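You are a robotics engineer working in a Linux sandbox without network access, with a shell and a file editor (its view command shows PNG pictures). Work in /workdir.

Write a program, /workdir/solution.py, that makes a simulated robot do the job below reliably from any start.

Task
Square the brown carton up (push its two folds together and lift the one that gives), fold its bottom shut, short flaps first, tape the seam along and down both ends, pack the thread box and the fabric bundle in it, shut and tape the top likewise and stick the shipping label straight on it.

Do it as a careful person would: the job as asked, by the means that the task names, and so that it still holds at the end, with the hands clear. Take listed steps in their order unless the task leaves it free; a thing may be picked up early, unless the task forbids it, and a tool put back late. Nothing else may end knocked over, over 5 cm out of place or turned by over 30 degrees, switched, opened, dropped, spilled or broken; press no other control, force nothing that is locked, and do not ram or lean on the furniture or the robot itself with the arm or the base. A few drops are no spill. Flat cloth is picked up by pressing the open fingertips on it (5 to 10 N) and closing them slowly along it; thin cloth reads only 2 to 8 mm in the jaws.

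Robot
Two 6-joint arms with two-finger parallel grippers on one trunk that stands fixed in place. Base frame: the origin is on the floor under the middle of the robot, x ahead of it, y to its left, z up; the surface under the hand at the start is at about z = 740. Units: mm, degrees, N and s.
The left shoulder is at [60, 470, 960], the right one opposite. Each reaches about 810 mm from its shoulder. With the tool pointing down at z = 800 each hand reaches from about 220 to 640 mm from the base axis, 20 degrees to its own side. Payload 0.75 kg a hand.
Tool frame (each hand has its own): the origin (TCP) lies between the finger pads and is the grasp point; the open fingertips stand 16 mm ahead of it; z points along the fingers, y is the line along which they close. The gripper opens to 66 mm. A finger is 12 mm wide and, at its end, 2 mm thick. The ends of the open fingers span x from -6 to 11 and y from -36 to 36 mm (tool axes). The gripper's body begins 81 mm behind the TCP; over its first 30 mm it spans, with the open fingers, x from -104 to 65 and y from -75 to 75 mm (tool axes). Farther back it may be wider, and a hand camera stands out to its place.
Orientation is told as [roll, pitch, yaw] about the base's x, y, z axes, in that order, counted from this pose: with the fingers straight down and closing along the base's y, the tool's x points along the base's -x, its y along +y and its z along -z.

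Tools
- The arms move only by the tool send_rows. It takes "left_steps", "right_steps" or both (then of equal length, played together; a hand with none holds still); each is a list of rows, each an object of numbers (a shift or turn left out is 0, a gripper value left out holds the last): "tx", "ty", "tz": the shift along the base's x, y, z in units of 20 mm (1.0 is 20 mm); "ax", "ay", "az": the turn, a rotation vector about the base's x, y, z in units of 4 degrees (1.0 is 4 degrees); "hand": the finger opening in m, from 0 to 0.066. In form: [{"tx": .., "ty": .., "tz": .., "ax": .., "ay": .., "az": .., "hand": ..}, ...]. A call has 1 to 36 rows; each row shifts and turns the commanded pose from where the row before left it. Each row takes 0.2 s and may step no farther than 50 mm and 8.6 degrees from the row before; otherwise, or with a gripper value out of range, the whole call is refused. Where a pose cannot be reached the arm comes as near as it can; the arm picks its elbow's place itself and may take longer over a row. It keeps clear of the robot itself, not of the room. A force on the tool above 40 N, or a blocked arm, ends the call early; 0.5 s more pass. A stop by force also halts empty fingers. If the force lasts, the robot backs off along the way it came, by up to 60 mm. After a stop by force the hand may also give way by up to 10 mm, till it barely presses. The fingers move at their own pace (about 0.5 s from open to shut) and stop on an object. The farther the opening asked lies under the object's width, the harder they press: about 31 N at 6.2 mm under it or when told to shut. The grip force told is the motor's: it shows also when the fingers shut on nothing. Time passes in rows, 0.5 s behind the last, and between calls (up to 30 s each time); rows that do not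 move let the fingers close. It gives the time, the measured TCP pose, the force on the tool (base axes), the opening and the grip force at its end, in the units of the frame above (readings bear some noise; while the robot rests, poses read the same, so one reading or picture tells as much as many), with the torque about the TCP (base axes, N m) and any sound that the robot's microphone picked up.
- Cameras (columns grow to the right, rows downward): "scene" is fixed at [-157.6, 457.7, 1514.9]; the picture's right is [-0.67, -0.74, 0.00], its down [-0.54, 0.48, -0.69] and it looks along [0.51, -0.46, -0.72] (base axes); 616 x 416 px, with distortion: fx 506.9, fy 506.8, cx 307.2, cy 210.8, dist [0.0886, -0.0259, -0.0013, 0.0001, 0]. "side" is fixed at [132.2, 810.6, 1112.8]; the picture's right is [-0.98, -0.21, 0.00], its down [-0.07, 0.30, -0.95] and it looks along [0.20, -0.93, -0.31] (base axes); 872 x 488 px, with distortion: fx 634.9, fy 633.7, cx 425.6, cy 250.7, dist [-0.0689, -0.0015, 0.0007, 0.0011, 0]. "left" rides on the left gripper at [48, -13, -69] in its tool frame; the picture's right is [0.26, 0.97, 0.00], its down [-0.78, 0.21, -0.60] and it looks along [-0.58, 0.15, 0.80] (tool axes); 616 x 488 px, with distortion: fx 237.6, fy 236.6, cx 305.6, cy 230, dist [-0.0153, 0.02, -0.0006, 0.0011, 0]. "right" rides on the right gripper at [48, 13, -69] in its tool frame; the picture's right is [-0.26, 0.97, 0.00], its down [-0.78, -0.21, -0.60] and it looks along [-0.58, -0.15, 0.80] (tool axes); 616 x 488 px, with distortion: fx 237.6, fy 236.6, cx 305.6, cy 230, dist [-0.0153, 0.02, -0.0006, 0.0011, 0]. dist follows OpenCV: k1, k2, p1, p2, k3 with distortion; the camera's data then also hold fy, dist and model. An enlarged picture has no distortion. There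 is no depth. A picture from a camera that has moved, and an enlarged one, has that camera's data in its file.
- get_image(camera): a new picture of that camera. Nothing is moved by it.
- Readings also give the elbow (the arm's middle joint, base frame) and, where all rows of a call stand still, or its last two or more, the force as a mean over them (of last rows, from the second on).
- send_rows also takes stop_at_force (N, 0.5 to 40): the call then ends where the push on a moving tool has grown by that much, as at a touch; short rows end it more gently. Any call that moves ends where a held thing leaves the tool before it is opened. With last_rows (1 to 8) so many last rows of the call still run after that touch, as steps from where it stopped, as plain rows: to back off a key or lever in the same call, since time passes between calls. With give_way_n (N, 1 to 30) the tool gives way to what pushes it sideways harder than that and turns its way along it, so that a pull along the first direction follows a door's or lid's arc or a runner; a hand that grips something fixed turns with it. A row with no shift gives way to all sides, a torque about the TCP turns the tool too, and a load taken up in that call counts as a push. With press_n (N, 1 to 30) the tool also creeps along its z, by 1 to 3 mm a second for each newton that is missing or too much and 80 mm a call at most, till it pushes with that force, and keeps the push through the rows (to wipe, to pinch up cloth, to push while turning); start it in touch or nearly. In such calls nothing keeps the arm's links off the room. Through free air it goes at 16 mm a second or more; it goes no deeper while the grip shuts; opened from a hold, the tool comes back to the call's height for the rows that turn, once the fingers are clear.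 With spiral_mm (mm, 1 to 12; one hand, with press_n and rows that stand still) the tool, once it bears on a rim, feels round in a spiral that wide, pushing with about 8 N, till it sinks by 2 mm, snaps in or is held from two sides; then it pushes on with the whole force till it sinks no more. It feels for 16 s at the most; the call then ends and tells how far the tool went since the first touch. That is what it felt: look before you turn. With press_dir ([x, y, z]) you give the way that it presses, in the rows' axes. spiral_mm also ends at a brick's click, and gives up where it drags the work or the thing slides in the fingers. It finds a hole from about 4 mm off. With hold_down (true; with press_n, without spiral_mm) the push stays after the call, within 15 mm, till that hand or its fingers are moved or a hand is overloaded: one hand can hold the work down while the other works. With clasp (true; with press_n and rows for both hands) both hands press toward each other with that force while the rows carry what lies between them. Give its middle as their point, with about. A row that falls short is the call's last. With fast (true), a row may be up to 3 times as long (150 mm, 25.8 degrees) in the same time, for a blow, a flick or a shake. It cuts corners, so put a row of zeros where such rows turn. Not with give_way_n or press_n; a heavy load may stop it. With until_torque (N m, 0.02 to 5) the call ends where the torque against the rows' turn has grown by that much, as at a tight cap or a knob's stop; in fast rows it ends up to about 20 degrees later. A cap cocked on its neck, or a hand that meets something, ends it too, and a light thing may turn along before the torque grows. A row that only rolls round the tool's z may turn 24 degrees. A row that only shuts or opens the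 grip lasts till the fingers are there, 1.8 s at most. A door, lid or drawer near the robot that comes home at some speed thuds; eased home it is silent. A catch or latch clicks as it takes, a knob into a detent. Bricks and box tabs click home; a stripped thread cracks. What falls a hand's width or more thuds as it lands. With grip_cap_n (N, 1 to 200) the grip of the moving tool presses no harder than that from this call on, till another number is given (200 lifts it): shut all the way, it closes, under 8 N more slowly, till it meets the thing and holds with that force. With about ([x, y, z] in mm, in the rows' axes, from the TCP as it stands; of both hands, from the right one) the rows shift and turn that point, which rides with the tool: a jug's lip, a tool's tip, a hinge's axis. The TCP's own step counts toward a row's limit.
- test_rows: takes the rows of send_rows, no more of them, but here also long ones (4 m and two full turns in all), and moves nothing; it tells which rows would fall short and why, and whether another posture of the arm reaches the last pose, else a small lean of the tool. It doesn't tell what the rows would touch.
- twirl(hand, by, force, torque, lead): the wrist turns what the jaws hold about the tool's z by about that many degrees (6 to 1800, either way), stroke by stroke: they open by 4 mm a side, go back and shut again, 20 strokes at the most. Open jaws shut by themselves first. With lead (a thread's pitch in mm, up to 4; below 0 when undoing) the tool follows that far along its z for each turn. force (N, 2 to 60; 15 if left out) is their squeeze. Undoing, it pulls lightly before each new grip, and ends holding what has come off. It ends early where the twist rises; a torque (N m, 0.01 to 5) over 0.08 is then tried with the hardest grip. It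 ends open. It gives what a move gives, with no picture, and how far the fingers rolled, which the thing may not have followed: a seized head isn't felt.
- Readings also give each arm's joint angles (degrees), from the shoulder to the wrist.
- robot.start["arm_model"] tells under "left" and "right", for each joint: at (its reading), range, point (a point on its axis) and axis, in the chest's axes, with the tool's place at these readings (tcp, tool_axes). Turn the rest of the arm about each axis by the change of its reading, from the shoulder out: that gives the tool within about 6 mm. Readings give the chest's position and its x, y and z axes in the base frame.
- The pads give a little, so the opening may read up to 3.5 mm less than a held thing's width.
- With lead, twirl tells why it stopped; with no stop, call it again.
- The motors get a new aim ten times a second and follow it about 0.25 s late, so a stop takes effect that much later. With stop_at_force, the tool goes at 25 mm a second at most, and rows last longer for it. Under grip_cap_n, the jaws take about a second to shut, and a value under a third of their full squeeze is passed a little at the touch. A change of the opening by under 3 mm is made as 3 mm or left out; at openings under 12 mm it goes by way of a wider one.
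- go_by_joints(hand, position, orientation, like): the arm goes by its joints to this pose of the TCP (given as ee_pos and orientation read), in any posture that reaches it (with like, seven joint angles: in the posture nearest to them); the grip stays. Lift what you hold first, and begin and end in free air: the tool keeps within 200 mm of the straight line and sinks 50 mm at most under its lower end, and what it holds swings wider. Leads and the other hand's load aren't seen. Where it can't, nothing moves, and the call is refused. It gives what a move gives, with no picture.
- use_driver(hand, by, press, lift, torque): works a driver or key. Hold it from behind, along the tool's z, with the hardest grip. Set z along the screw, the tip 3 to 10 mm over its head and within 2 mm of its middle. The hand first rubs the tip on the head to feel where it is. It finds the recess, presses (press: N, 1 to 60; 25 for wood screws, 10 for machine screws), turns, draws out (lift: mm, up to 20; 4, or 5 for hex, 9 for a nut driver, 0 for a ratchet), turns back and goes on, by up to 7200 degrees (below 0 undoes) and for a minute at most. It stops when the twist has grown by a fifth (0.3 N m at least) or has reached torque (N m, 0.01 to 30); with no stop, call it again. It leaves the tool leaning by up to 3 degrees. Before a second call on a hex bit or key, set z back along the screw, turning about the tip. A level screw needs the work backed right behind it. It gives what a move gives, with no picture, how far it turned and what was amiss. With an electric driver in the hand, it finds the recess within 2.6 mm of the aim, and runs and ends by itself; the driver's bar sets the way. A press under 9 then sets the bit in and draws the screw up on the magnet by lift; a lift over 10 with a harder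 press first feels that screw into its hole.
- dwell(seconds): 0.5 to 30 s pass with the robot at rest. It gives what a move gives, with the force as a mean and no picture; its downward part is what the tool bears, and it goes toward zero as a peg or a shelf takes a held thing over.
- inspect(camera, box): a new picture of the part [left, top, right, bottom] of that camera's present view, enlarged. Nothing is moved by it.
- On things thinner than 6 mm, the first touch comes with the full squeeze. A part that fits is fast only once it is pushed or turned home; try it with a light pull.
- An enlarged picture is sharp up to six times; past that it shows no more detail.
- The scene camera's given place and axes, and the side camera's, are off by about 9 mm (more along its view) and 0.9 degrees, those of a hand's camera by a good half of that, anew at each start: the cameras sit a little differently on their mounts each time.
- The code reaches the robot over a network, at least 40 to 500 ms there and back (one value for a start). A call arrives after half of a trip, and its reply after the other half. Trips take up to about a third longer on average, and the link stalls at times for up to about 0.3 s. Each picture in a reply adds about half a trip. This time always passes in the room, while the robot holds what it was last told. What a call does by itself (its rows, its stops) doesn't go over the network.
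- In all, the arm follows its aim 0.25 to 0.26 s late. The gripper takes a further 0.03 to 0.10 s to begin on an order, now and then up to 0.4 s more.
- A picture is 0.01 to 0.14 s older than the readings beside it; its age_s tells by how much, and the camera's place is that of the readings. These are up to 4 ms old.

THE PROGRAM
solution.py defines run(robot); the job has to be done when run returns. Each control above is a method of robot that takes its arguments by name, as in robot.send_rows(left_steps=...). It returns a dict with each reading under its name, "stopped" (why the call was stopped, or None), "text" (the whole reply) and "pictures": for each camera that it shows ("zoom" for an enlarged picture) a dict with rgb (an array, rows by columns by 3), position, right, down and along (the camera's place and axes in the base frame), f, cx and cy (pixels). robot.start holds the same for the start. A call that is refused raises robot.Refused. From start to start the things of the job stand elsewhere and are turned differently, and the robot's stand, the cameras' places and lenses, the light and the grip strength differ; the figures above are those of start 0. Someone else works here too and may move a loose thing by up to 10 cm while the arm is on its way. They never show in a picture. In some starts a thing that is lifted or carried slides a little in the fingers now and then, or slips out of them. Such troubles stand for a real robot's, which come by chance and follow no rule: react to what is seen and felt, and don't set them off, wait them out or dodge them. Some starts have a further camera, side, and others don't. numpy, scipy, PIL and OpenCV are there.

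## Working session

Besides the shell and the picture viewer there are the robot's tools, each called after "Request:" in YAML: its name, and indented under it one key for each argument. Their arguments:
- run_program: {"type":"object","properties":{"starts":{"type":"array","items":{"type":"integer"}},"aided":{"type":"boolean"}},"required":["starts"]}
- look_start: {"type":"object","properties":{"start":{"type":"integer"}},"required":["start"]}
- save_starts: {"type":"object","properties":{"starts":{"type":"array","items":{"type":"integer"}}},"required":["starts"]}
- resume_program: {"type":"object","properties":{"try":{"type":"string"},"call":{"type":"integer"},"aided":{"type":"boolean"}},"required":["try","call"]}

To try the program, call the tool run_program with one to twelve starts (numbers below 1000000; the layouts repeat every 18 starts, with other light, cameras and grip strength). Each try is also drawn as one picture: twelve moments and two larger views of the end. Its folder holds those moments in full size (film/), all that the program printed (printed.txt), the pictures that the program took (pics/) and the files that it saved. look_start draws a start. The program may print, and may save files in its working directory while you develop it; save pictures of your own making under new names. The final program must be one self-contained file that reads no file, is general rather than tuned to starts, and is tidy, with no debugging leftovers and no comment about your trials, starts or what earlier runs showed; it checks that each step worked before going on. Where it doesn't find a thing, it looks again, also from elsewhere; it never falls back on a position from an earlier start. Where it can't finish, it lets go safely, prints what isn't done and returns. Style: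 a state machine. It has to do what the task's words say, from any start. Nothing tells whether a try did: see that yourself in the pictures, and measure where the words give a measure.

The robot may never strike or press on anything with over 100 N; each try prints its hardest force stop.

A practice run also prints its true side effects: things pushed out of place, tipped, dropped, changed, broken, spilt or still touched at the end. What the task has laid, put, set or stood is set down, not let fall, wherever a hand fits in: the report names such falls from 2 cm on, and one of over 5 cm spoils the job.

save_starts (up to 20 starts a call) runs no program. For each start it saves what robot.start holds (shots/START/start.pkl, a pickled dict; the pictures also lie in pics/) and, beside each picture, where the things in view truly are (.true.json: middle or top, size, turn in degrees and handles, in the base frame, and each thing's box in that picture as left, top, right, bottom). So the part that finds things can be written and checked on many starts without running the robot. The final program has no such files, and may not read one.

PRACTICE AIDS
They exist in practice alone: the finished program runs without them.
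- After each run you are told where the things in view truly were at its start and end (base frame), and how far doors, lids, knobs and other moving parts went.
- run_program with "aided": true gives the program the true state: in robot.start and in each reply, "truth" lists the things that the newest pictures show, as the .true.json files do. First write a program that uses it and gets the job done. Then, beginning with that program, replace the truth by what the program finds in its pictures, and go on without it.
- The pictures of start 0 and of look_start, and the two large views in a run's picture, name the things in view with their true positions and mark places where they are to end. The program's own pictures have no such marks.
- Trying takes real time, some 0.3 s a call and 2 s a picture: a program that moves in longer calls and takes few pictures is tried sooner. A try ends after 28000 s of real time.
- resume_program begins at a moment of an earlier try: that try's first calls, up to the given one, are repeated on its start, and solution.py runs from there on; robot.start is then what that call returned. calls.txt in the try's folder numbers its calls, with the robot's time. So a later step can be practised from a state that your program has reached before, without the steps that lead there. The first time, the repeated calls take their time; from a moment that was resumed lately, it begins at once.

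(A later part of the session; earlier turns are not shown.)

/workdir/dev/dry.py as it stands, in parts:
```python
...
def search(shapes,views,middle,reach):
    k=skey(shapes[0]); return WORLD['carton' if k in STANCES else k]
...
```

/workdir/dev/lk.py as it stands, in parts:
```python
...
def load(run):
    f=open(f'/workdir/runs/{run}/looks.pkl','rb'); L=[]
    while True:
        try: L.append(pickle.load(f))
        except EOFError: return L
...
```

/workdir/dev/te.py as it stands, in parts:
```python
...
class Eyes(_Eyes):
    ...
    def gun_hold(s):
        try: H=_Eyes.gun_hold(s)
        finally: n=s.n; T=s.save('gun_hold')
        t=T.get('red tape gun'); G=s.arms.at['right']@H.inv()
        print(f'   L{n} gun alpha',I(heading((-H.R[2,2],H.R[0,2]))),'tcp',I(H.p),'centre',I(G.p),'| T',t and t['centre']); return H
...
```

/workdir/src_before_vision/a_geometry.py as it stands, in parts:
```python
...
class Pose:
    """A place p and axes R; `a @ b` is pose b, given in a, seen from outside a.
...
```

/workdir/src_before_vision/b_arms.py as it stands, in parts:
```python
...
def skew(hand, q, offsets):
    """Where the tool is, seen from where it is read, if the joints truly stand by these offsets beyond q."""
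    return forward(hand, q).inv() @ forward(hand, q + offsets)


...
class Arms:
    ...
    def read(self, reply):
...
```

```bash
cd /workdir; for s in 0 1 2 4 8 10; do echo "--- $s"; grep -v '^  [a-zA-Z0-9]' runs/080_start$s/log.txt | grep -v '^   L\|^      T\|^   (no' | sed 's/== //; s/ # [0-9]*//' | tr '\n' ';' | cut -c1-1500; echo; done
```

```text
--- 0
look_at_carton t 0;place_flat t 12;look_at_carton t 26;snap_open t 31;look_at_carton t 63;square_up t 68;look_at_carton t 105;stand_tube t 108;stand_tube: the left hand cannot get there;start_over t 108;look_at_carton t 114;stand_tube t 115;stand_tube: the left hand cannot get there;start_over t 115;look_at_carton t 123;stand_tube t 124;stand_tube: the left hand cannot get there;start_over t 124;look_at_carton t 132;stand_tube t 133;stand_tube: the left hand cannot get there;start_over t 133;look_at_carton t 140;stand_tube t 142;STOPPED;

--- 1
look_at_carton t 0;place_flat t 14;look_at_carton t 36;snap_open t 42;look_at_carton t 86;square_up t 92;look_at_carton t 141;stand_tube t 147;look_at_carton t 178;place_carton t 184;look_at_carton t 227;fold_short_flaps t 232;look_at_carton t 262;  !! 120 ['stopped in row 9 (left hand): the force on the tool passed its limit at 40 N (the readings'];  !! 122 ['left hand ourow 1 (row 1: the arm is stretched; short by 11.0 mm and 1.0 degrees)'];fold_long_flaps t 273;hand_over t 331;take_gun t 338;tape_seam t 369;  !! 167 ['heardrip'];  !! 168 ['heardrip'];  !! 173 ['heardrip'];  !! 175 ['heardrip, rip'];  !! 181 ['heardrip, rip, rip'];  !! 186 ['heardrip'];  !! 187 ['heardrip'];  !! 193 ['heardsnap'];return_gun t 449;look_at_carton t 474;turn_over t 484;look_at_carton t 514;stand_on_bottom t 523;look_at_carton t 551;place_carton t 554;look_at_carton t 590;pack t 594;look_at_carton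 t 634;pack t 640;look_at_carton t 688;fold_short_flaps t 694;look_at_carton t 724;fold_long_flaps t 729;hand_over t 785;take_gun t 793;tape_seam t 821;  !! 350 ['heardrip'];  !! 351 ['heardrip'];  !! 357 ['heardrip'];  !! 359 ['heardrip, rip'];  !! 365 ['heardrip, rip, rip'];  !! 371 ['heardrip'];  !! 372 ['heardrip'];  !! 373 ['heardsnap, rip'];  !! 375 ['heardsnap'];return_gun t 894;look_at_carton t 914;STOPPED;

--- 2
look_at_carton t 0;place_flat t 11;look_at_carton t 28;snap_open t 32;look_at_carton t 68;square_up t 72;look_at_carton t 112;stand_tube t 115;stand_tube: the left hand cannot get there;start_over t 115;look_at_carton t 122;stand_tube t 125;look_at_carton t 150;place_carton t 153;look_at_carton t 185;fold_short_flaps t 188;look_at_carton t 214;fold_long_flaps t 220;hand_over t 267;take_gun t 273;tape_seam t 298;  !! 154 ['heardrip'];  !! 155 ['heardrip'];  !! 161 ['heardrip'];  !! 163 ['heardrip, rip'];  !! 169 ['heardrip, rip, rip'];  !! 174 ['heardrip'];  !! 175 ['heardrip'];  !! 182 ['heardsnap'];return_gun t 370;look_at_carton t 390;hold_shut t 397;hand_over t 410;take_gun t 416;  !! 214 ['stopped in row 7 (right hand): the held thing left the tool; the commanded pose is now the'];take_gun: a thing slipped out of the fingers;take_gun_anew t 440;take_gun t 446;tape_seam t 472;  !! 259 ['stopped in row 14 (right hand): the arm was blocked; the commanded pose is now the measure'];  !! 262 ['heardrip'];  !! 272 ['stopped in row 7 (right hand): the arm was blocked; the commanded pose is now the measured'];  !! 275 ['stopped in row 4 (right hand): the arm was blocked; the commanded pose is now the measured'];  !! 277 ['heardrip'];  !! 278 ['heardsnap'];The strip has to be laid again: the tape did not stick to the far end;return_gun t 556;look_at_carton t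 575;hold_shut t 582;hand_over t 596;take_gun t 605;tape_seam t 630;  !! 316 ['heardrip'];  !! 317 ['heardrip'];  !! 322 ['hea

--- 4
look_at_carton t 0;place_flat t 12;look_at_carton t 27;snap_open t 32;look_at_carton t 70;square_up t 74;look_at_carton t 111;square_up t 113;look_at_carton t 153;stand_tube t 156;look_at_carton t 181;place_carton t 184;look_at_carton t 215;fold_short_flaps t 218;look_at_carton t 245;fold_long_flaps t 251;hand_over t 298;hand_over: the right flap is not shut;start_over t 303;look_at_carton t 309;hold_shut t 315;hand_over t 328;take_gun t 336;tape_seam t 363;  !! 206 ['heardrip'];  !! 207 ['heardrip'];  !! 213 ['heardrip'];  !! 215 ['heardrip'];  !! 222 ['heardsnap'];  !! 224 ['heardrip'];  !! 227 ['heardrip'];  !! 228 ['heardrip'];  !! 230 ['heardrip'];  !! 234 ['stopped in row 4 (right hand): the force on the tool passed its limit at 40 N (the reading', 'heardrip'];  !! 236 ['heardsnap'];The strip has to be laid again: the tape did not stick along the seam;return_gun t 438;look_at_carton t 456;hold_shut t 463;hand_over t 475;hand_over: the carton is out of the tape gun's reach;start_over t 485;look_at_carton t 491;hold_shut t 498;hand_over t 512;hand_over: the carton is out of the tape gun's reach;start_over t 520;look_at_carton t 528;hold_shut t 534;hand_over t 549;STOPPED;

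--- 8
look_at_carton t 0;place_flat t 16;look_at_carton t 30;snap_open t 35;look_at_carton t 70;square_up t 75;look_at_carton t 113;stand_tube t 117;look_at_carton t 142;place_carton t 147;look_at_carton t 179;fold_short_flaps t 182;look_at_carton t 207;fold_long_flaps t 211;hand_over t 256;take_gun t 263;tape_seam t 292;  !! 168 ['heardrip'];  !! 169 ['heardrip'];  !! 176 ['heardrip'];  !! 178 ['heardrip, rip'];  !! 185 ['heardrip, rip, rip'];  !! 191 ['heardrip'];  !! 193 ['heardrip'];  !! 199 ['heardsnap'];return_gun t 362;look_at_carton t 379;turn_over t 386;look_at_carton t 410;stand_on_bottom t 418;look_at_carton t 443;place_carton t 447;look_at_carton t 471;pack t 476;look_at_carton t 512;pack t 516;look_at_carton t 554;fold_short_flaps t 558;look_at_carton t 582;fold_long_flaps t 587;hand_over t 635;take_gun t 642;tape_seam t 667;  !! 364 ['heardrip'];  !! 365 ['heardrip'];  !! 371 ['heardrip'];  !! 373 ['heardrip, rip'];  !! 378 ['heardrip'];  !! 380 ['heardrip, rip, rip'];  !! 392 ['heardsnap, rip'];  !! 394 ['heardsnap'];The strip has to be laid again: the tape did not stick to the near end;return_gun t 729;look_at_carton t 749;hold_shut t 756;hand_over t 768;take_gun t 775;tape_seam t 801;  !! 439 ['heardrip'];  !! 440 ['heardsnap, rip'];  !! 441 ['heardrip'];  !! 446 ['heardrip'];  !! 448 ['heardrip, rip'];  !! 454 ['heardrip, rip, rip'];  !! 460 ['heardrip'];  !! 461 ['heardrip, snap, rip'];  !! 467 ['heardsnap'];The strip has to be laid again: the tape did not stick 

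--- 10
look_at_carton t 0;place_flat t 10;look_at_carton t 25;snap_open t 30;look_at_carton t 64;square_up t 69;look_at_carton t 108;stand_tube t 113;look_at_carton t 137;place_carton t 141;look_at_carton t 172;fold_short_flaps t 176;look_at_carton t 204;fold_long_flaps t 210;hand_over t 260;take_gun t 267;tape_seam t 296;  !! 173 ['heardrip'];  !! 175 ['heardrip'];  !! 181 ['heardsnap'];tape_seam: the tape gun does not sit in the hand as it should;start_over t 342;look_at_carton t 348;  !! 194 ['stopped in row 5 (right hand): the force on the tool passed its limit at 40 N (the reading'];  !! 195 ['left hand ourow 1 (row 1: the arm is stretched; short by 17.0 mm and 3.0 degrees)'];  !! 197 ['stopped in row 3 (right hand): the force on the tool passed its limit at 43 N (the reading'];hold_shut t 361;  !! 205 ['stopped in row 8 (right hand): the force on the tool passed its limit at 42 N (the reading'];hold_shut: could not press the flaps down;start_over t 376;look_at_carton t 382;  !! 216 ['stopped in row 5 (right hand): the force on the tool passed its limit at 40 N (the reading'];look_at_carton: the left hand cannot get there;start_over t 395;  !! 223 ['left hand ourow 1 (row 1: the arm is stretched; short by 12.0 mm and 0.0 degrees)'];  !! 224 ['left hand ourow 1 (row 1: the arm is stretched; short by 10.0 mm and 3.0 degrees)'];look_at_carton t 399;  !! 229 ['stopped in row 5 (right hand): the force on the tool passed its limit at 40 N (the reading'];  !! 230 ['left hand ourow 1 (
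```

```bash
cd /workdir; sed -n '/^== hand_over/,/^== hold_shut/p' runs/080_start2/log.txt | head -60 | cut -c1-175
```

```text
== hand_over # 133 t 267
  held#135 | l tip 340 -38 921 lead 2 1 1 F -1 0 22 g66 | r tip 413 -124 989 lead 1 1 0 F 9 8 -1 g0
   L18 bottom 394 -63 -20 92 86 89 91 90 f0.90/84 | T 391 -56 -20 92 90 90 90 90
== take_gun # 137 t 273
   L19 tape g 438 -345 0 f0.95/96 | T 
   L20 tape g 430 -344 0 f0.87/170 | T 429 -340 0
  approached#142 | l tip 340 -38 921 lead 3 2 1 F 0 1 22 g66 | r tip 383 -361 824 lead 1 0 0 F 11 4 -3 g56
  gripped#144 | l tip 339 -39 921 lead 3 2 1 F -1 0 21 g66 | r tip 381 -361 756 lead 3 0 2 F 3 0 5 g22
  up#146 | l tip 339 -39 921 lead 3 2 1 F 0 0 22 g66 | r tip 381 -360 987 lead 2 0 1 F 1 0 -11 g22
   L21 gun alpha 49 tcp -62 -18 4 centre 421 -343 957 | T [418.0, -339.0, 960.0]
== tape_seam # 147 t 298
  ready#151 | l tip 339 -39 921 lead 3 2 1 F 0 0 21 g66 | r tip 512 -98 1066 lead 0 0 0 F -13 -10 -10 g22
   L22 gun alpha 52 tcp -69 -18 4 centre 540 -111 1014 | T [533.0, -109.0, 1016.0]
  !! 154 ['heardrip']
  on far#154 | l tip 344 -36 922 lead -2 0 1 F 0 -1 20 g66 | r tip 495 -93 1069 lead 2 -1 3 F 17 6 -2 g22
  !! 155 ['heardrip']
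  far top#156 | l tip 346 -35 922 lead -4 -1 1 F 0 0 21 g66 | r tip 487 -89 1109 lead 4 -3 -2 F 5 -3 -12 g23
  over#160 | l tip 340 -38 921 lead 2 2 1 F 0 3 20 g66 | r tip 471 -84 1142 lead -1 -1 0 F 17 13 6 g22
  !! 161 ['heardrip']
  on top#162 | l tip 340 -38 921 lead 2 2 1 F 0 3 20 g66 | r tip 470 -84 1131 lead 0 -1 0 F 10 6 19 g22
  !! 163 ['heardrip, rip']
  mid#163 | l tip 340 -38 921 lead 2 2 1 F 0 2 21 g66 | r tip 385 -57 1132 lead 2 2 -1 F 8 8 12 g22
  side#168 | l tip 414 -12 927 lead -1 2 -8 F -3 1 26 g66 | r tip 383 -58 1132 lead 4 3 -1 F 5 4 8 g22
  !! 169 ['heardrip, rip, rip']
  off#169 | l tip 414 -12 927 lead -1 2 -8 F -1 1 26 g66 | r tip 237 -4 1102 lead 7 -1 20 F 2 0 1 g22
   L23 gun alpha 56 tcp -70 -18 1 centre 265 -17 1076 | T [257.0, -14.0, 1074.0]
  round#172 | l tip 414 -12 927 lead 0 2 -7 F -1 1 26 g66 | r tip 122 40 1026 lead 0 2 -1 F 3 -8 -3 g22
  !! 174 ['heardrip']
  edge#174 | l tip 409 -13 927 lead 4 3 -8 F 4 -2 27 g66 | r tip 129 37 1023 lead -1 3 -3 F -6 3 1 g22
  !! 175 ['heardrip']
  wall#176 | l tip 406 -14 927 lead 7 4 -7 F 0 0 26 g66 | r tip 131 36 982 lead -3 3 1 F -7 6 0 g22
  cut#180 | l tip 414 -11 927 lead -1 1 -7 F 1 -1 27 g66 | r tip 249 -2 1062 lead 8 -4 -16 F -2 12 10 g22
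  !! 182 ['heardsnap']
== return_gun # 183 t 370
  over#187 | l tip 430 39 993 lead 0 -2 -4 F 4 -3 -3 g66 | r tip 455 -361 917 lead -2 0 -2 F -12 -2 2 g22
  down#189 | l tip 430 39 995 lead 0 -2 -6 F 5 -3 -2 g66 | r tip 382 -360 757 lead -4 -2 -1 F 1 -2 19 g22
  laid#191 | l tip 430 39 996 lead 0 -2 -7 F 4 -3 -2 g66 | r tip 371 -362 879 lead 1 0 7 F -2 0 -7 g50
== look_at_carton # 191 t 390
   L24 bottom 397 -56 -20 93 71 84 91 89 f0.89/227 | T 392 -52 -20 92 90 90 90 90
== hold_shut # 195 t 397
== hand_over # 200 t 410
  held#202 | l tip 343 -46 921 lead 2 1 2 F -1 0 20 g66 | r tip 416 -130 991 lead 2 -1 -2 F -1 0 -7 g0
   L26 bottom 397 -61 -19 93 42 82 41 86 f0.93/116 | T 392 -54 -20 92 90 90 90 90
== take_gun # 204 t 416
   L27 tape g 440 -346 0 f0.91/122 | T 
   L28 tape g 438 -344 0 f0.86/154 | T 439 -340 0
  approached#211 | l tip 342 -46 921 lead 3 2 2 F -1 0 22 g66 | r tip 393 -362 823 lead -1 1 0 F 9 3 -4 g55
  gripped#213 | l tip 342 -46 921 lead 3 2 2 F 0 0 20 g66 | r tip 392 -365 757 lead 0 4 1 F -4 -1 6 g22
  !! 214 ['stopped in row 7 (right hand): the held thing left the tool; the commanded pose is now the']
take_gun: a thing slipped out of the fingers
  trouble#214 | l tip 343 -47 921 lead 0 0 0 F 0 -1 0 g66 | r tip 394 -363 855 lead 0 0 0 F 1 -1 1 g0
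   L29 snap trouble
      T 392 -54 -20 92 90 90 90 90
== take_gun_anew # 217 t 440
== take_gun # 220 t 446
   L30 tape g 425 -367 0 f0.97/140 | T 
   L31 tape g 423 -365 0 f0.86/160 | T 424 -361 0
  approached#225 | l tip 343 -47 921 lead 0 0 0 F 0 -1 0 g66 | r tip 378 -383 822 lead -1 1 1 F 4 0 5 g56
  gripped#227 | l tip 343 -47 921 lead 0 0 0 F 0 0 1 g66 | r tip 377 -382 758 lead 0 0 0 F -3 -1 5 g22
  up#229 | l tip 343 -47 921 lead 0 0 0 F 1 0 -1 g66 | r tip 377 -382 988 lead 0 0 0 F 2 1 -10 g22
```

```bash
cd /workdir; sed -n '/^== take_gun/,/^== start_over/p' runs/080_start10/log.txt | head -32 | cut -c1-175; echo; sed -n '/^== take_gun/,/^== hold_shut/p' runs/080_start4/log.txt | head -48 | cut -c1-175
```

```text
== take_gun # 141 t 267
   L17 tape g 479 -365 10 f0.89/61 | T 
   L18 tape g 481 -366 10 f0.95/99 | T 
   L19 tape g 474 -368 11 f0.68/148 | T 474 -366 10
  approached#151 | l tip 338 -35 922 lead 1 3 0 F 0 0 22 g66 | r tip 432 -395 823 lead 0 2 0 F 12 2 -4 g56
  gripped#153 | l tip 338 -35 922 lead 1 3 0 F 0 0 21 g66 | r tip 432 -396 759 lead -1 3 -1 F -4 -1 5 g25
  up#155 | l tip 338 -35 922 lead 1 3 0 F 0 -1 21 g66 | r tip 433 -397 986 lead -1 4 2 F 3 0 -10 g22
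   L20 gun alpha 54 tcp -61 -18 5 centre 468 -378 953 | T [468.0, -380.0, 953.0]
== tape_seam # 156 t 296
  ready#160 | l tip 338 -35 922 lead 1 3 0 F 0 1 20 g66 | r tip 503 -105 1065 lead 1 0 -1 F 1 1 2 g22
   L21 gun alpha 53 tcp -61 -18 6 centre 528 -121 1022 | T [525.0, -123.0, 1020.0]
  on far#166 | l tip 348 -31 922 lead -8 -1 0 F 0 -1 20 g66 | r tip 482 -96 1057 lead 8 -5 7 F 21 7 -1 g23
  far top#168 | l tip 349 -29 922 lead -10 -3 0 F -1 0 21 g66 | r tip 472 -90 1101 lead 11 -8 -2 F 7 -5 -14 g23
  over#172 | l tip 339 -35 922 lead 0 3 0 F 0 4 20 g66 | r tip 464 -90 1131 lead 1 0 2 F 16 14 5 g22
  !! 173 ['heardrip']
  on top#174 | l tip 339 -35 922 lead 0 3 0 F 0 3 20 g66 | r tip 467 -95 1089 lead -2 5 22 F 17 12 3 g22
  !! 175 ['heardrip']
  mid#175 | l tip 339 -35 922 lead 1 3 0 F 0 2 21 g66 | r tip 393 -62 1087 lead -10 7 24 F 18 11 0 g23
  side#180 | l tip 412 -12 924 lead 0 3 -5 F 0 1 24 g66 | r tip 382 -56 1088 lead 1 2 23 F 9 8 -3 g22
  !! 181 ['heardsnap']
  off#181 | l tip 411 -12 924 lead 0 3 -5 F -2 2 24 g66 | r tip 244 2 1101 lead 2 4 3 F 1 -10 2 g29
tape_seam: the tape gun does not sit in the hand as it should
  trouble#183 | l tip 411 -12 924 lead 0 3 -5 F -3 2 24 g66 | r tip 232 9 1110 lead 0 3 -9 F 0 -12 -7 g22
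   L23 snap trouble
      T 298 -3 -21 92 90 90 90 90
== start_over # 186 t 342

== take_gun # 183 t 336
   L24 tape g 464 -363 9 f0.93/68 | T 
   L25 tape g 459 -364 9 f0.95/95 | T 
   L26 tape g 453 -366 9 f0.87/154 | T 452 -366 9
  approached#190 | l tip 343 -51 921 lead 0 1 1 F -1 1 21 g66 | r tip 410 -392 823 lead 0 1 0 F 11 3 -4 g56
  gripped#192 | l tip 343 -51 921 lead 0 1 2 F 0 -1 22 g66 | r tip 410 -393 759 lead 0 2 -1 F -4 -1 4 g24
  up#194 | l tip 343 -51 921 lead 0 1 1 F 0 1 22 g66 | r tip 411 -393 988 lead -1 2 0 F 6 1 -8 g22
   L27 gun alpha 55 tcp -60 -18 4 centre 444 -373 956 | T [442.0, -375.0, 956.0]
== tape_seam # 195 t 363
  ready#199 | l tip 343 -51 921 lead 0 1 1 F 0 0 21 g66 | r tip 511 -100 1065 lead -2 -1 -2 F -7 -7 -5 g22
   L28 gun alpha 55 tcp -59 -18 3 centre 536 -115 1024 | T [532.0, -117.0, 1024.0]
  on far#205 | l tip 353 -46 921 lead -10 -3 1 F 0 0 21 g66 | r tip 487 -91 1053 lead 9 -5 8 F 18 6 -4 g23
  !! 206 ['heardrip']
  !! 207 ['heardrip']
  far top#208 | l tip 356 -45 921 lead -13 -5 2 F -2 6 18 g66 | r tip 478 -84 1099 lead 12 -10 -3 F 21 9 2 g23
  over#212 | l tip 345 -51 921 lead -2 1 1 F 0 2 21 g66 | r tip 470 -87 1131 lead 0 0 0 F 16 14 5 g22
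  !! 213 ['heardrip']
  on top#214 | l tip 345 -51 921 lead -2 1 1 F -1 2 20 g66 | r tip 473 -92 1090 lead -3 4 18 F 17 11 2 g22
  !! 215 ['heardrip']
  mid#215 | l tip 345 -51 921 lead -2 1 2 F 0 2 21 g66 | r tip 396 -67 1084 lead -10 9 24 F 18 10 1 g23
  side#220 | l tip 411 -14 923 lead -2 1 -4 F 10 -8 27 g66 | r tip 387 -61 1086 lead -1 3 22 F 10 8 -2 g22
  off#221 | l tip 411 -14 923 lead -2 1 -4 F 7 -4 27 g66 | r tip 244 -10 1104 lead 2 2 -2 F 2 -1 11 g28
  !! 222 ['heardsnap']
   L29 gun alpha 39 tcp -67 -18 8 centre 266 -37 1073 | T [264.0, -37.0, 1077.0]
  !! 224 ['heardrip']
  round#226 | l tip 410 -14 923 lead -1 1 -4 F 4 -2 26 g66 | r tip 116 37 1027 lead 0 -1 -1 F -4 2 9 g23
  !! 227 ['heardrip']
  !! 228 ['heardrip']
  edge#228 | l tip 405 -14 923 lead 4 2 -4 F -4 3 23 g66 | r tip 133 31 1017 lead -11 3 3 F 0 -1 3 g23
  !! 230 ['heardrip']
  wall#230 | l tip 403 -15 923 lead 6 3 -3 F 0 1 25 g66 | r tip 135 33 985 lead -13 0 -2 F -1 4 13 g25
  !! 234 ['stopped in row 4 (right hand): the force on the tool passed its limit at 40 N (the reading', 'heardrip']
  cut#234 | l tip 411 -13 921 lead 0 0 0 F -2 1 2 g66 | r tip 258 -8 1103 lead 0 0 0 F 1 -1 1 g30
  !! 236 ['heardsnap']
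The strip has to be laid again: the tape did not stick along the seam
== return_gun # 237 t 438
  over#241 | l tip 429 36 1006 lead -3 -1 -16 F 5 -4 -3 g66 | r tip 479 -381 915 lead -1 1 0 F 0 1 0 g22
  down#243 | l tip 429 36 1008 lead -3 -1 -18 F 7 -5 -2 g66 | r tip 407 -391 756 lead -3 -2 0 F 3 1 4 g22
  laid#245 | l tip 429 36 1008 lead -3 -1 -19 F 6 -4 -1 g66 | r tip 398 -393 882 lead -1 -1 4 F 1 2 -7 g50
== look_at_carton # 245 t 456
   L30 bottom 302 -7 -17 92 87 89 82 90 f0.78/266 | T 298 -10 -17 92 90 90 90 90
== hold_shut # 249 t 463
```

```bash
cd /workdir; for s in 1 2 4 8 10; do echo "--- $s"; grep -n -A2 '^  held#' runs/080_start$s/log.txt | grep ' L' | cut -c1-120;  grep '^  ready\|gun alpha\|^  on far\|^  over#.*g22$\|^  on top\|^  off#\|^  edge\|^  wall' runs/080_start$s/log.txt | sed 's/| l tip [^|]*//' | head -22 | cut -c1-110 | paste - - ; done
```

```text
--- 1
67-   L16 bottom 397 -66 -20 93 91 89 41 89 f0.91/110 | T 398 -60 -20 92 90 90 90 90
166-   L41 top 424 -40 -16 89 90 88 37 -4 f0.95/92 | T 426 -34 -16 92 90 90 90 90
   L20 gun alpha 46 tcp -63 -18 6 centre 588 -316 959 | T [589.0, -312.0, 964.0]	  ready#164 | r tip 512 -106 1067 lead 2 2 0 F -13 -9 -8 g22
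   L21 gun alpha 52 tcp -65 -18 3 centre 540 -117 1020 | T [538.0, -113.0, 1021.0]	  on far#167 | r tip 499 -98 1065 lead 2 0 2 F 20 8 0 g22
  over#172 | r tip 475 -89 1136 lead 0 1 0 F 18 12 6 g22	  on top#174 | r tip 474 -88 1125 lead 1 0 0 F 8 8 22 g22
  off#181 | r tip 249 -7 1119 lead 1 2 0 F -1 -9 8 g22	   L22 gun alpha 52 tcp -65 -18 2 centre 272 -24 1082 | T [269.0, -23.0, 1081.0]
  edge#186 | r tip 134 36 1020 lead 1 3 -2 F -6 2 0 g22	  wall#187 | r tip 135 35 986 lead -1 4 -4 F -11 6 1 g22
  over#199 | r tip 613 -336 913 lead 1 2 2 F 27 8 -1 g22	   L44 gun alpha 47 tcp -62 -18 7 centre 588 -320 956 | T [589.0, -317.0, 960.0]
  ready#347 | r tip 542 -69 996 lead 2 -1 -2 F -14 -10 -7 g22	   L45 gun alpha 49 tcp -61 -18 5 centre 568 -81 953 | T [569.0, -80.0, 953.0]
  on far#350 | r tip 529 -63 990 lead 2 -1 2 F 21 9 -3 g22	  over#356 | r tip 503 -57 1061 lead 1 1 1 F 17 13 1 g22
  on top#358 | r tip 502 -57 1049 lead 2 1 0 F 10 8 18 g22	  off#365 | r tip 267 6 1039 lead 8 4 3 F 1 1 1 g22
   L46 gun alpha 49 tcp -61 -18 3 centre 294 -5 1014 | T [293.0, -3.0, 1011.0]	  edge#371 | r tip 158 46 946 lead 0 -1 0 F -6 5 -1 g22
  wall#372 | r tip 159 44 912 lead -1 1 -4 F -8 -1 1 g22	  over#379 | r tip 613 -332 915 lead 1 -1 0 F -24 -6 -10 g22
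--- 2
73-   L18 bottom 394 -63 -20 92 86 89 91 90 f0.90/84 | T 391 -56 -20 92 90 90 90 90
115-   L26 bottom 397 -61 -19 93 42 82 41 86 f0.93/116 | T 392 -54 -20 92 90 90 90 90
167-   L37 bottom 376 -49 -13 92 41 83 41 12 f0.89/101 | T 370 -42 -13 92 90 90 90 90
   L21 gun alpha 49 tcp -62 -18 4 centre 421 -343 957 | T [418.0, -339.0, 960.0]	  ready#151 | r tip 512 -98 1066 lead 0 0 0 F -13 -10 -10 g22
   L22 gun alpha 52 tcp -69 -18 4 centre 540 -111 1014 | T [533.0, -109.0, 1016.0]	  on far#154 | r tip 495 -93 1069 lead 2 -1 3 F 17 6 -2 g22
  over#160 | r tip 471 -84 1142 lead -1 -1 0 F 17 13 6 g22	  on top#162 | r tip 470 -84 1131 lead 0 -1 0 F 10 6 19 g22
  off#169 | r tip 237 -4 1102 lead 7 -1 20 F 2 0 1 g22	   L23 gun alpha 56 tcp -70 -18 1 centre 265 -17 1076 | T [257.0, -14.0, 1074.0]
  edge#174 | r tip 129 37 1023 lead -1 3 -3 F -6 3 1 g22	  wall#176 | r tip 131 36 982 lead -3 3 1 F -7 6 0 g22
  over#187 | r tip 455 -361 917 lead -2 0 -2 F -12 -2 2 g22	   L32 gun alpha 51 tcp -60 -18 5 centre 413 -363 957 | T [411.0, -359.0, 961.0]
  ready#233 | r tip 515 -98 1065 lead -1 0 -2 F -13 -10 -10 g22	   L33 gun alpha 51 tcp -60 -18 5 centre 540 -112 1023 | T [534.0, -109.0, 1026.0]
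  on far#239 | r tip 478 -77 1059 lead 22 -16 4 F 7 4 -5 g22	  over#246 | r tip 475 -83 1132 lead 0 0 1 F 18 13 6 g22
  on top#251 | r tip 470 -85 1070 lead 4 1 39 F -3 -1 -2 g22	  off#259 | r tip 320 -39 1085 lead 0 0 0 F 2 -4 0 g29
   L34 gun alpha 29 tcp -52 -18 -4 centre 255 -38 1088 | T [262.0, -25.0, 1076.0]	  edge#269 | r tip 165 39 1007 lead -21 7 7 F -2 2 2 g23
  wall#271 | r tip 167 43 978 lead -23 4 0 F -1 6 11 g25	  over#282 | r tip 455 -361 916 lead -2 -1 -1 F 2 1 2 g22
--- 4
75-   L18 bottom 398 -64 -20 91 92 25 43 90 f0.79/100 | T 394 -66 -20 92 90 90 90 90
89-   L23 bottom 391 -65 -19 91 89 88 42 90 f0.90/122 | T 390 -66 -19 92 90 90 90 90
136-   L32 bottom 377 -48 -10 91 88 87 83 90 f0.92/78 | T 376 -49 -11 92 90 90 90 90
149-   L36 bottom 380 -49 -10 90 88 83 43 1 f0.90/93 | T 377 -50 -10 92 90 90 90 90
   L27 gun alpha 55 tcp -60 -18 4 centre 444 -373 956 | T [442.0, -375.0, 956.0]	  ready#199 | r tip 511 -100 1065 lead -2 -1 -2 F -7 -7 -5 g22
   L28 gun alpha 55 tcp -59 -18 3 centre 536 -115 1024 | T [532.0, -117.0, 1024.0]	  on far#205 | r tip 487 -91 1053 lead 9 -5 8 F 18 6 -4 g23
  over#212 | r tip 470 -87 1131 lead 0 0 0 F 16 14 5 g22	  on top#214 | r tip 473 -92 1090 lead -3 4 18 F 17 11 2 g22
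  off#221 | r tip 244 -10 1104 lead 2 2 -2 F 2 -1 11 g28	   L29 gun alpha 39 tcp -67 -18 8 centre 266 -37 1073 | T [264.0, -37.0, 1077.0]
  edge#228 | r tip 133 31 1017 lead -11 3 3 F 0 -1 3 g23	  wall#230 | r tip 135 33 985 lead -13 0 -2 F -1 4 13 g25
  over#241 | r tip 479 -381 915 lead -1 1 0 F 0 1 0 g22	
--- 8
66-   L17 bottom 397 -55 -21 93 44 93 42 88 f0.85/132 | T 382 -56 -21 92 90 90 90 90
166-   L43 top 424 -43 -21 88 91 87 36 93 f0.95/97 | T 412 -42 -21 92 90 90 90 90
209-   L51 top 435 -45 -19 89 39 82 37 -6 f0.91/96 | T 421 -44 -19 92 90 90 90 90
   L21 gun alpha 51 tcp -65 -18 5 centre 472 -373 951 | T [466.0, -372.0, 953.0]	  ready#165 | r tip 514 -93 1068 lead -1 -1 -1 F -15 -11 -12 g22
   L22 gun alpha 51 tcp -64 -18 4 centre 539 -109 1023 | T [530.0, -111.0, 1022.0]	  on far#168 | r tip 498 -86 1063 lead 2 -2 3 F 17 8 -2 g22
  over#175 | r tip 473 -78 1136 lead 1 0 0 F 18 14 6 g22	  on top#177 | r tip 473 -76 1126 lead 1 -2 0 F 7 6 17 g22
  off#185 | r tip 248 6 1117 lead 3 2 1 F 1 -8 5 g22	   L23 gun alpha 50 tcp -64 -18 2 centre 270 -11 1089 | T [262.0, -14.0, 1088.0]
  edge#192 | r tip 135 54 1015 lead 1 0 3 F -9 8 1 g23	  wall#193 | r tip 136 54 980 lead 1 0 1 F -11 3 1 g23
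   L46 gun alpha 49 tcp -63 -18 5 centre 477 -377 956 | T [470.0, -375.0, 958.0]	  ready#361 | r tip 542 -81 994 lead -1 0 1 F -17 -10 -7 g22
   L47 gun alpha 50 tcp -62 -18 4 centre 567 -97 949 | T [559.0, -100.0, 948.0]	  on far#364 | r tip 526 -73 988 lead 3 -3 6 F 14 5 -8 g22
  over#370 | r tip 501 -66 1062 lead 1 0 1 F 14 12 -2 g22	  on top#372 | r tip 501 -67 1052 lead 1 2 0 F 8 6 15 g22
  off#380 | r tip 277 17 1045 lead 3 2 0 F 1 -5 10 g22	   L48 gun alpha 44 tcp -63 -18 8 centre 298 -2 1013 | T [289.0, -3.0, 1011.0]
  edge#389 | r tip 167 57 949 lead -5 3 -3 F -8 6 -1 g23	  wall#391 | r tip 168 57 910 lead -5 3 0 F -11 7 2 g23
  over#400 | r tip 506 -383 915 lead -1 1 0 F 0 0 -11 g22	   L54 gun alpha 47 tcp -62 -18 4 centre 480 -376 957 | T [473.0, -374.0, 958.0]
--- 10
65-   L16 bottom 389 -61 -24 91 90 88 90 90 f0.92/108 | T 387 -60 -24 92 90 90 90 90
   L20 gun alpha 54 tcp -61 -18 5 centre 468 -378 953 | T [468.0, -380.0, 953.0]	  ready#160 | r tip 503 -105 1065 lead 1 0 -1 F 1 1 2 g22
   L21 gun alpha 53 tcp -61 -18 6 centre 528 -121 1022 | T [525.0, -123.0, 1020.0]	  on far#166 | r tip 482 -96 1057 lead 8 -5 7 F 21 7 -1 g23
  over#172 | r tip 464 -90 1131 lead 1 0 2 F 16 14 5 g22	  on top#174 | r tip 467 -95 1089 lead -2 5 22 F 17 12 3 g22
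  off#181 | r tip 244 2 1101 lead 2 4 3 F 1 -10 2 g29	
```

```bash
cd /workdir; cat dev/vz.py; cat dev/lk.py; cat > /tmp/g1.py <<'E'
exec(open('/workdir/dev/vz.py').read())
import sys,re
for s in (1,2,4,8,10):
    L=load(f'080_start{s}'); lg=open(f'/workdir/runs/080_start{s}/log.txt').read()
    for i,l in enumerate(L):
        if l['tag']!='gun_hold' or 'red tape gun' not in l['truth']: continue
        m=re.search(rf'L{i} gun alpha (\S+) tcp (\S+) \S+ (\S+)',lg)
        if not m: continue
        H=gun_hold(float(m[1]),(float(m[2]),-18,float(m[3])))
        off=l['cal'][0][9:15]; at=Pose(*l['at']['right'])@skew('right',l['joints']['right'],off); G=at@H.inv()
        t=l['truth']['red tape gun']; d=vec(*t['centre'])-vec(*t['handles'][0])
        print(s,i,'alpha',m[1],'d in est gun frame',G.R.T@d,'centre err',G.R.T@(vec(*t['centre'])-G.p),'off',off,'tilt',t['tilt'],np.degrees(np.arccos(G.R[2,2])).round(1))
E
python3 /tmp/g1.py
```

```text
"""offline vision helpers"""
exec(open('/workdir/dev/ex.py').read())
from lk import load,sheet
def draw(view,faces,camera=None,col=(0,255,0),im=None,text=''):
    im=view.rgb.copy() if im is None else im
    _,p,n,o=view.edges((camera or view.camera).inv()(faces))
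    for q,k in zip(p,o): cv2.circle(im,tuple(np.round(q*16).astype(int)),14,col if k else tuple(min(255,c+110) for c in col),-1,cv2.LINE_AA,4)
    if text: cv2.putText(im,text,(5,20),0,0.6,(255,255,0),2)
    return im
def drawfit(f,text=''): return [draw(v,f.shape.faces(f.values),c,text=text) for v,c in zip(f.views,f.cameras)]
def startpic(s): return pickle.load(open(f'/workdir/shots/{s}/start.pkl','rb'))
RUNS=sorted(os.path.basename(os.path.dirname(f)) for f in glob.glob('/workdir/runs/*/looks.pkl'))
class Replay:
    """Eyes on stored looks"""
    def __init__(s): s.opening={}; s.joints={}; s.eyes=_Eyes(s,s)
    def get_image(s,camera): return {'pictures':s.e['pics']}
    def correct(s,*a): pass
    def views(s,e,hands=None):
        s.e=e
        if 'cal' in e: c=s.eyes.calibration; c.errors,c.root,c.seats=e['cal']
        s.opening=e['opening']
        s.joints=e.get('joints') or {h:inverse(h,Pose(*e['at'][h])) for h in HANDS}
        return [s.eyes.view(h) for h in hands or e['pics']]
"""lk.py cols width run:index:hand ...  or  lk.py run  (list)"""
import sys,pickle,cv2,numpy as np
def load(run):
    f=open(f'/workdir/runs/{run}/looks.pkl','rb'); L=[]
    while True:
        try: L.append(pickle.load(f))
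        except EOFError: return L
def sheet(ims,cols,w,out='/tmp/a.png'):
    ims=[cv2.resize(i,(w,int(i.shape[0]*w/i.shape[1])),interpolation=cv2.INTER_AREA) for i in ims]; h=max(i.shape[0] for i in ims)
    S=np.zeros((h*-(-len(ims)//cols),w*cols,3),np.uint8)
    for k,i in enumerate(ims): S[k//cols*h:k//cols*h+i.shape[0],k%cols*w:k%cols*w+w]=i
    cv2.imwrite(out,S[...,::-1])
if __name__=='__main__':
    if len(sys.argv)==2: print(' '.join(f"{i}:{e['state'][:9]}/{e['tag']}" for i,e in enumerate(load(sys.argv[1]))))
    else:
        ims=[]
        for a in sys.argv[3:]:
            r,i,h=a.split(':'); e=load(r)[int(i)]
            for k in e['pics']:
                if k[0] in h: im=np.array(e['pics'][k]['rgb']).copy(); cv2.putText(im,f"{r[4:]} {i} {e['tag']} {k[0]}",(5,20),0,0.7,(255,255,0),2); ims.append(im)
        sheet(ims,int(sys.argv[1]),int(sys.argv[2]))
1 20 alpha 46 d in est gun frame [ 93.   17.3 -10.6] centre err [-2.6  3.9  4.9] off [ 0.7  0.1  0.  -2.9  0.3  1.9] tilt 48 41.1
1 21 alpha 52 d in est gun frame [93.7 16.1 -6.6] centre err [-1.4 -2.6 -3.1] off [ 0.7  0.1  0.  -2.9  0.3  1.9] tilt 100 96.2
1 22 alpha 52 d in est gun frame [92.5 17.9 -4.5] centre err [-0.3 -3.3 -0.5] off [ 0.7  0.1  0.  -2.9  0.3  1.9] tilt 93 90.5
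1 44 alpha 47 d in est gun frame [ 92.6  17.5 -10.5] centre err [-2.5  3.3  3.3] off [ 0.8 -0.1  0.  -3.1  0.4  2.4] tilt 49 42.3
1 45 alpha 49 d in est gun frame [92.9 17.3 -7.5] centre err [-0.4  0.4 -0.5] off [ 0.8 -0.1  0.  -3.1  0.4  2.4] tilt 97 92.1
1 46 alpha 49 d in est gun frame [93.  18.  -5.3] centre err [ 1.6 -2.8 -1.4] off [ 0.8 -0.1  0.  -3.1  0.4  2.4] tilt 93 90.4
2 21 alpha 49 d in est gun frame [93.2 18.3 -6.9] centre err [-4.8  3.5 -0.3] off [ 0.5 -0.1  0.2 -2.2 -1.2 -3.8] tilt 49 44.2
2 22 alpha 52 d in est gun frame [93.  17.4 -6.5] centre err [-2.8 -6.9  0.1] off [ 0.5 -0.1  0.2 -2.2 -1.2 -3.8] tilt 97 92.9
2 23 alpha 56 d in est gun frame [93.4 16.4 -4.4] centre err [-2.7 -8.9 -0.3] off [ 0.5 -0.1  0.2 -2.2 -1.2 -3.8] tilt 95 92.8
2 32 alpha 51 d in est gun frame [93.6 18.2 -5. ] centre err [-4.2  4.1  1.2] off [ 0.5 -0.   0.2 -2.4 -1.  -3.9] tilt 50 46.2
2 33 alpha 51 d in est gun frame [93.3 17.  -7.7] centre err [-4.6 -6.1 -1.1] off [ 0.5 -0.   0.2 -2.4 -1.  -3.9] tilt 93 89.4
2 34 alpha 29 d in est gun frame [ 88.5  24.7 -27.7] centre err [  5.9  -3.8 -18.2] off [ 0.5 -0.   0.2 -2.4 -1.  -3.9] tilt 84 72.6
2 40 alpha 50 d in est gun frame [93.7 18.3 -5.4] centre err [-2.7  3.9  0.4] off [ 0.5 -0.   0.1 -2.4 -0.9 -4. ] tilt 48 45.1
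2 41 alpha 49 d in est gun frame [93.4 17.4 -8.2] centre err [-5.  -5.5  0.1] off [ 0.5 -0.   0.1 -2.4 -0.9 -4. ] tilt 94 88.5
2 42 alpha 50 d in est gun frame [93.3 17.3 -6.5] centre err [-3.8 -8.4 -1.4] off [ 0.5 -0.   0.1 -2.4 -0.9 -4. ] tilt 94 90.9
4 27 alpha 55 d in est gun frame [93.7 17.5 -1.4] centre err [-1.9 -1.7 -1.3] off [-0.5 -0.1  0.2  1.7 -1.5 -3.5] tilt 52 50.5
4 28 alpha 55 d in est gun frame [93.5 16.5 -2.5] centre err [-0.6 -2.9  3.7] off [-0.5 -0.1  0.2  1.7 -1.5 -3.5] tilt 92 90.6
4 29 alpha 39 d in est gun frame [ 90.2  22.3 -17.6] centre err [-4.4  0.6  1.8] off [-0.5 -0.1  0.2  1.7 -1.5 -3.5] tilt 84 77.3
8 21 alpha 51 d in est gun frame [93.  18.  -5.3] centre err [-6.3  1.3 -2.1] off [-0.1  0.2 -0.8 -0.1 -0.9  1.3] tilt 50 46.7
8 22 alpha 51 d in est gun frame [93.4 16.1 -5. ] centre err [-1.6 -7.6  5.6] off [-0.1  0.2 -0.8 -0.1 -0.9  1.3] tilt 94 90.3
8 23 alpha 50 d in est gun frame [93.1 17.1 -4.8] centre err [-3.1 -6.4  4.5] off [-0.1  0.2 -0.8 -0.1 -0.9  1.3] tilt 93 89.7
8 46 alpha 49 d in est gun frame [92.9 18.7 -6.9] centre err [-6.2  2.3 -3. ] off [-0.   0.  -0.9 -0.3 -0.7  1.8] tilt 49 44.6
8 47 alpha 50 d in est gun frame [93.6 16.7 -5.3] centre err [-0.4 -6.9  6.5] off [-0.   0.  -0.9 -0.3 -0.7  1.8] tilt 94 90.8
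8 48 alpha 44 d in est gun frame [ 92.6  17.7 -13.6] centre err [-1.7 -7.6  5.1] off [-0.   0.  -0.9 -0.3 -0.7  1.8] tilt 93 85.7
8 54 alpha 47 d in est gun frame [92.6 19.1 -8.4] centre err [-5.3  2.3 -3.8] off [-0.   0.1 -1.  -0.4 -0.5  1.7] tilt 48 42.7
8 55 alpha 49 d in est gun frame [94.  17.4 -6.1] centre err [ 0.5 -7.   4.5] off [-0.   0.1 -1.  -0.4 -0.5  1.7] tilt 95 91.8
8 56 alpha 45 d in est gun frame [ 93.4  16.3 -11.5] centre err [-2.8 -9.5  5.8] off [-0.   0.1 -1.  -0.4 -0.5  1.7] tilt 93 86.9
10 20 alpha 54 d in est gun frame [93.1 16.7 -2.7] centre err [-0.4 -1.5  0.4] off [-0.2 -0.1 -0.3  0.5  0.1  1.2] tilt 51 49.0
10 21 alpha 53 d in est gun frame [94.3 15.9 -4.6] centre err [ 1.5 -2.3  3.7] off [-0.2 -0.1 -0.3  0.5  0.1  1.2] tilt 92 89.7
```

```bash
cd /workdir; sed -n 80,138p dev/xl.py; ls runs/080_start10; sed -n '153,156p' runs/080_start10/calls.txt | cut -c1-300; for s in 1 2 4 8 10; do python3 - <<E
import pickle
d=pickle.load(open('/workdir/shots/$s/start.pkl','rb')); print($s,list(d['pictures']),[k for k in d if k not in('pictures',)][:0])
E
done
```

```text
import pickle
class Rec:
    """wraps the robot, pickles every call"""
    def __init__(s,r):
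        s._r=r; s.start=r.start; s.Refused=r.Refused; s._f=open('calls.pkl','wb'); s._n=0
        s._put('start',{},r.start)
    def _put(s,name,kw,o):
        c={k:v for k,v in o.items() if k!='pictures'}
        c['pictures']={k:{a:b for a,b in p.items() if a!='rgb'} for k,p in o.get('pictures',{}).items()}
        pickle.dump((name,kw,c),s._f); s._f.flush()
    def __getattr__(s,name):
        def f(**kw):
            o=getattr(s._r,name)(**kw); s._n+=1; s._put(name,kw,o)
            w=[str(o.get('stopped'))[:90]]*bool(o.get('stopped'))+[k[:12]+str(v)[:80] for k,v in o.items() if 'out of reach' in k or 'sound' in k or 'heard' in k]
            if w: print('  !!',s._n,w)
            return o
        return f
def load(d):
    out=[]; f=open(d+'/calls.pkl','rb')
    while True:
        try: out.append(pickle.load(f))
        except EOFError: return out
def _show(s,tag=''):
    o=s.last; t=f"{tag}#{getattr(s.r,'_n','')}"
    for h in('left','right'):
        p=np.array(o[h+'_ee_pos'])
        t+=f" {h[0]} {np.round(p).astype(int)} e{np.round(p-s.cmd[h][0]).astype(int)} F{np.round(o[h+'_ft_force']).astype(int)} g{o[h+'_grip_width']:.0f}"
    print(' '.join(t.split()),o['stopped'] or '',[ (k,v) for k,v in o.items() if 'reach' in k or 'sound' in k or 'heard' in k] or '')
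X.show=_show
def _rel(s,left=None,right=None,n=None,step=10,**kw):
    """relative move: (shift, rotvec deg, hand)"""
    t={}
    for h,v in(('left',left),('right',right)):
        if v is None: continue
        v=(tuple(v)+(None,None))[:3]
        t[h]=(s.cmd[h][0]+np.array(v[0] if v[0] is not None else [0,0,0.]), rv(v[1])@s.cmd[h][1] if v[1] is not None else None, v[2])
    return s.move(**t,n=n,step=step,**kw)
X.rel=_rel
def _sync(s,h=None):
    for k in([h] if h else('left','right')): s.cmd[k]=list(s.pose(k))
X.sync=_sync
def loadpic(f):
    p=json.load(open(f[:-4]+'.json'))
    for k in('position','right','down','along','dist'):
        if k in p: p[k]=np.array(p[k],float)
    p['rgb']=cv2.imread(f)[:,:,::-1].copy(); return p
def rectify(pic,o,ex,ey,xr,yr,res=0.4,grid=20):
    xs=np.arange(xr[0],xr[1],res); ys=np.arange(yr[1],yr[0],-res)
    Xg,Yg=np.meshgrid(xs,ys); P=np.array(o)+Xg[...,None]*np.array(ex)+Yg[...,None]*np.array(ey)
    uv=project(pic,P.reshape(-1,3)).reshape(Xg.shape+(2,)).astype(np.float32)
    im=cv2.remap(pic['rgb'][:,:,::-1].copy(),uv[...,0],uv[...,1],cv2.INTER_CUBIC)
    if grid:
        ov=im.copy()
        for v in range(int(np.ceil(xr[0]/grid)*grid),int(xr[1]),grid):
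            c=int((v-xr[0])/res); cv2.line(ov,(c,0),(c,im.shape[0]),(255,255,0),1); cv2.putText(im,str(v),(c+1,10),0,0.35,(0,255,255),1)
        for v in range(int(np.ceil(yr[0]/grid)*grid),int(yr[1]),grid):
            c=int((yr[1]-v)/res); cv2.line(ov,(0,c),(im.shape[1],c),(255,255,0),1); cv2.putText(im,str(v),(1,c-1),0,0.35,(0,255,255),1)
        im=cv2.addWeighted(im,0.75,ov,0.25,0)
    return im
calls.pkl
calls.txt
film
film.png
log.txt
looks.pkl
pics
printed.txt
solution.py
states.pkl
153 291.0 s send_rows
154 295.0 s send_rows
155 296.5 s send_rows
156 296.6 s get_image
1 ['scene', 'right', 'left', 'side'] []
2 ['scene', 'right', 'left', 'side'] []
4 ['scene', 'right', 'left', 'side'] []
8 ['scene', 'right', 'left', 'side'] []
10 ['scene', 'right', 'left', 'side'] []
```

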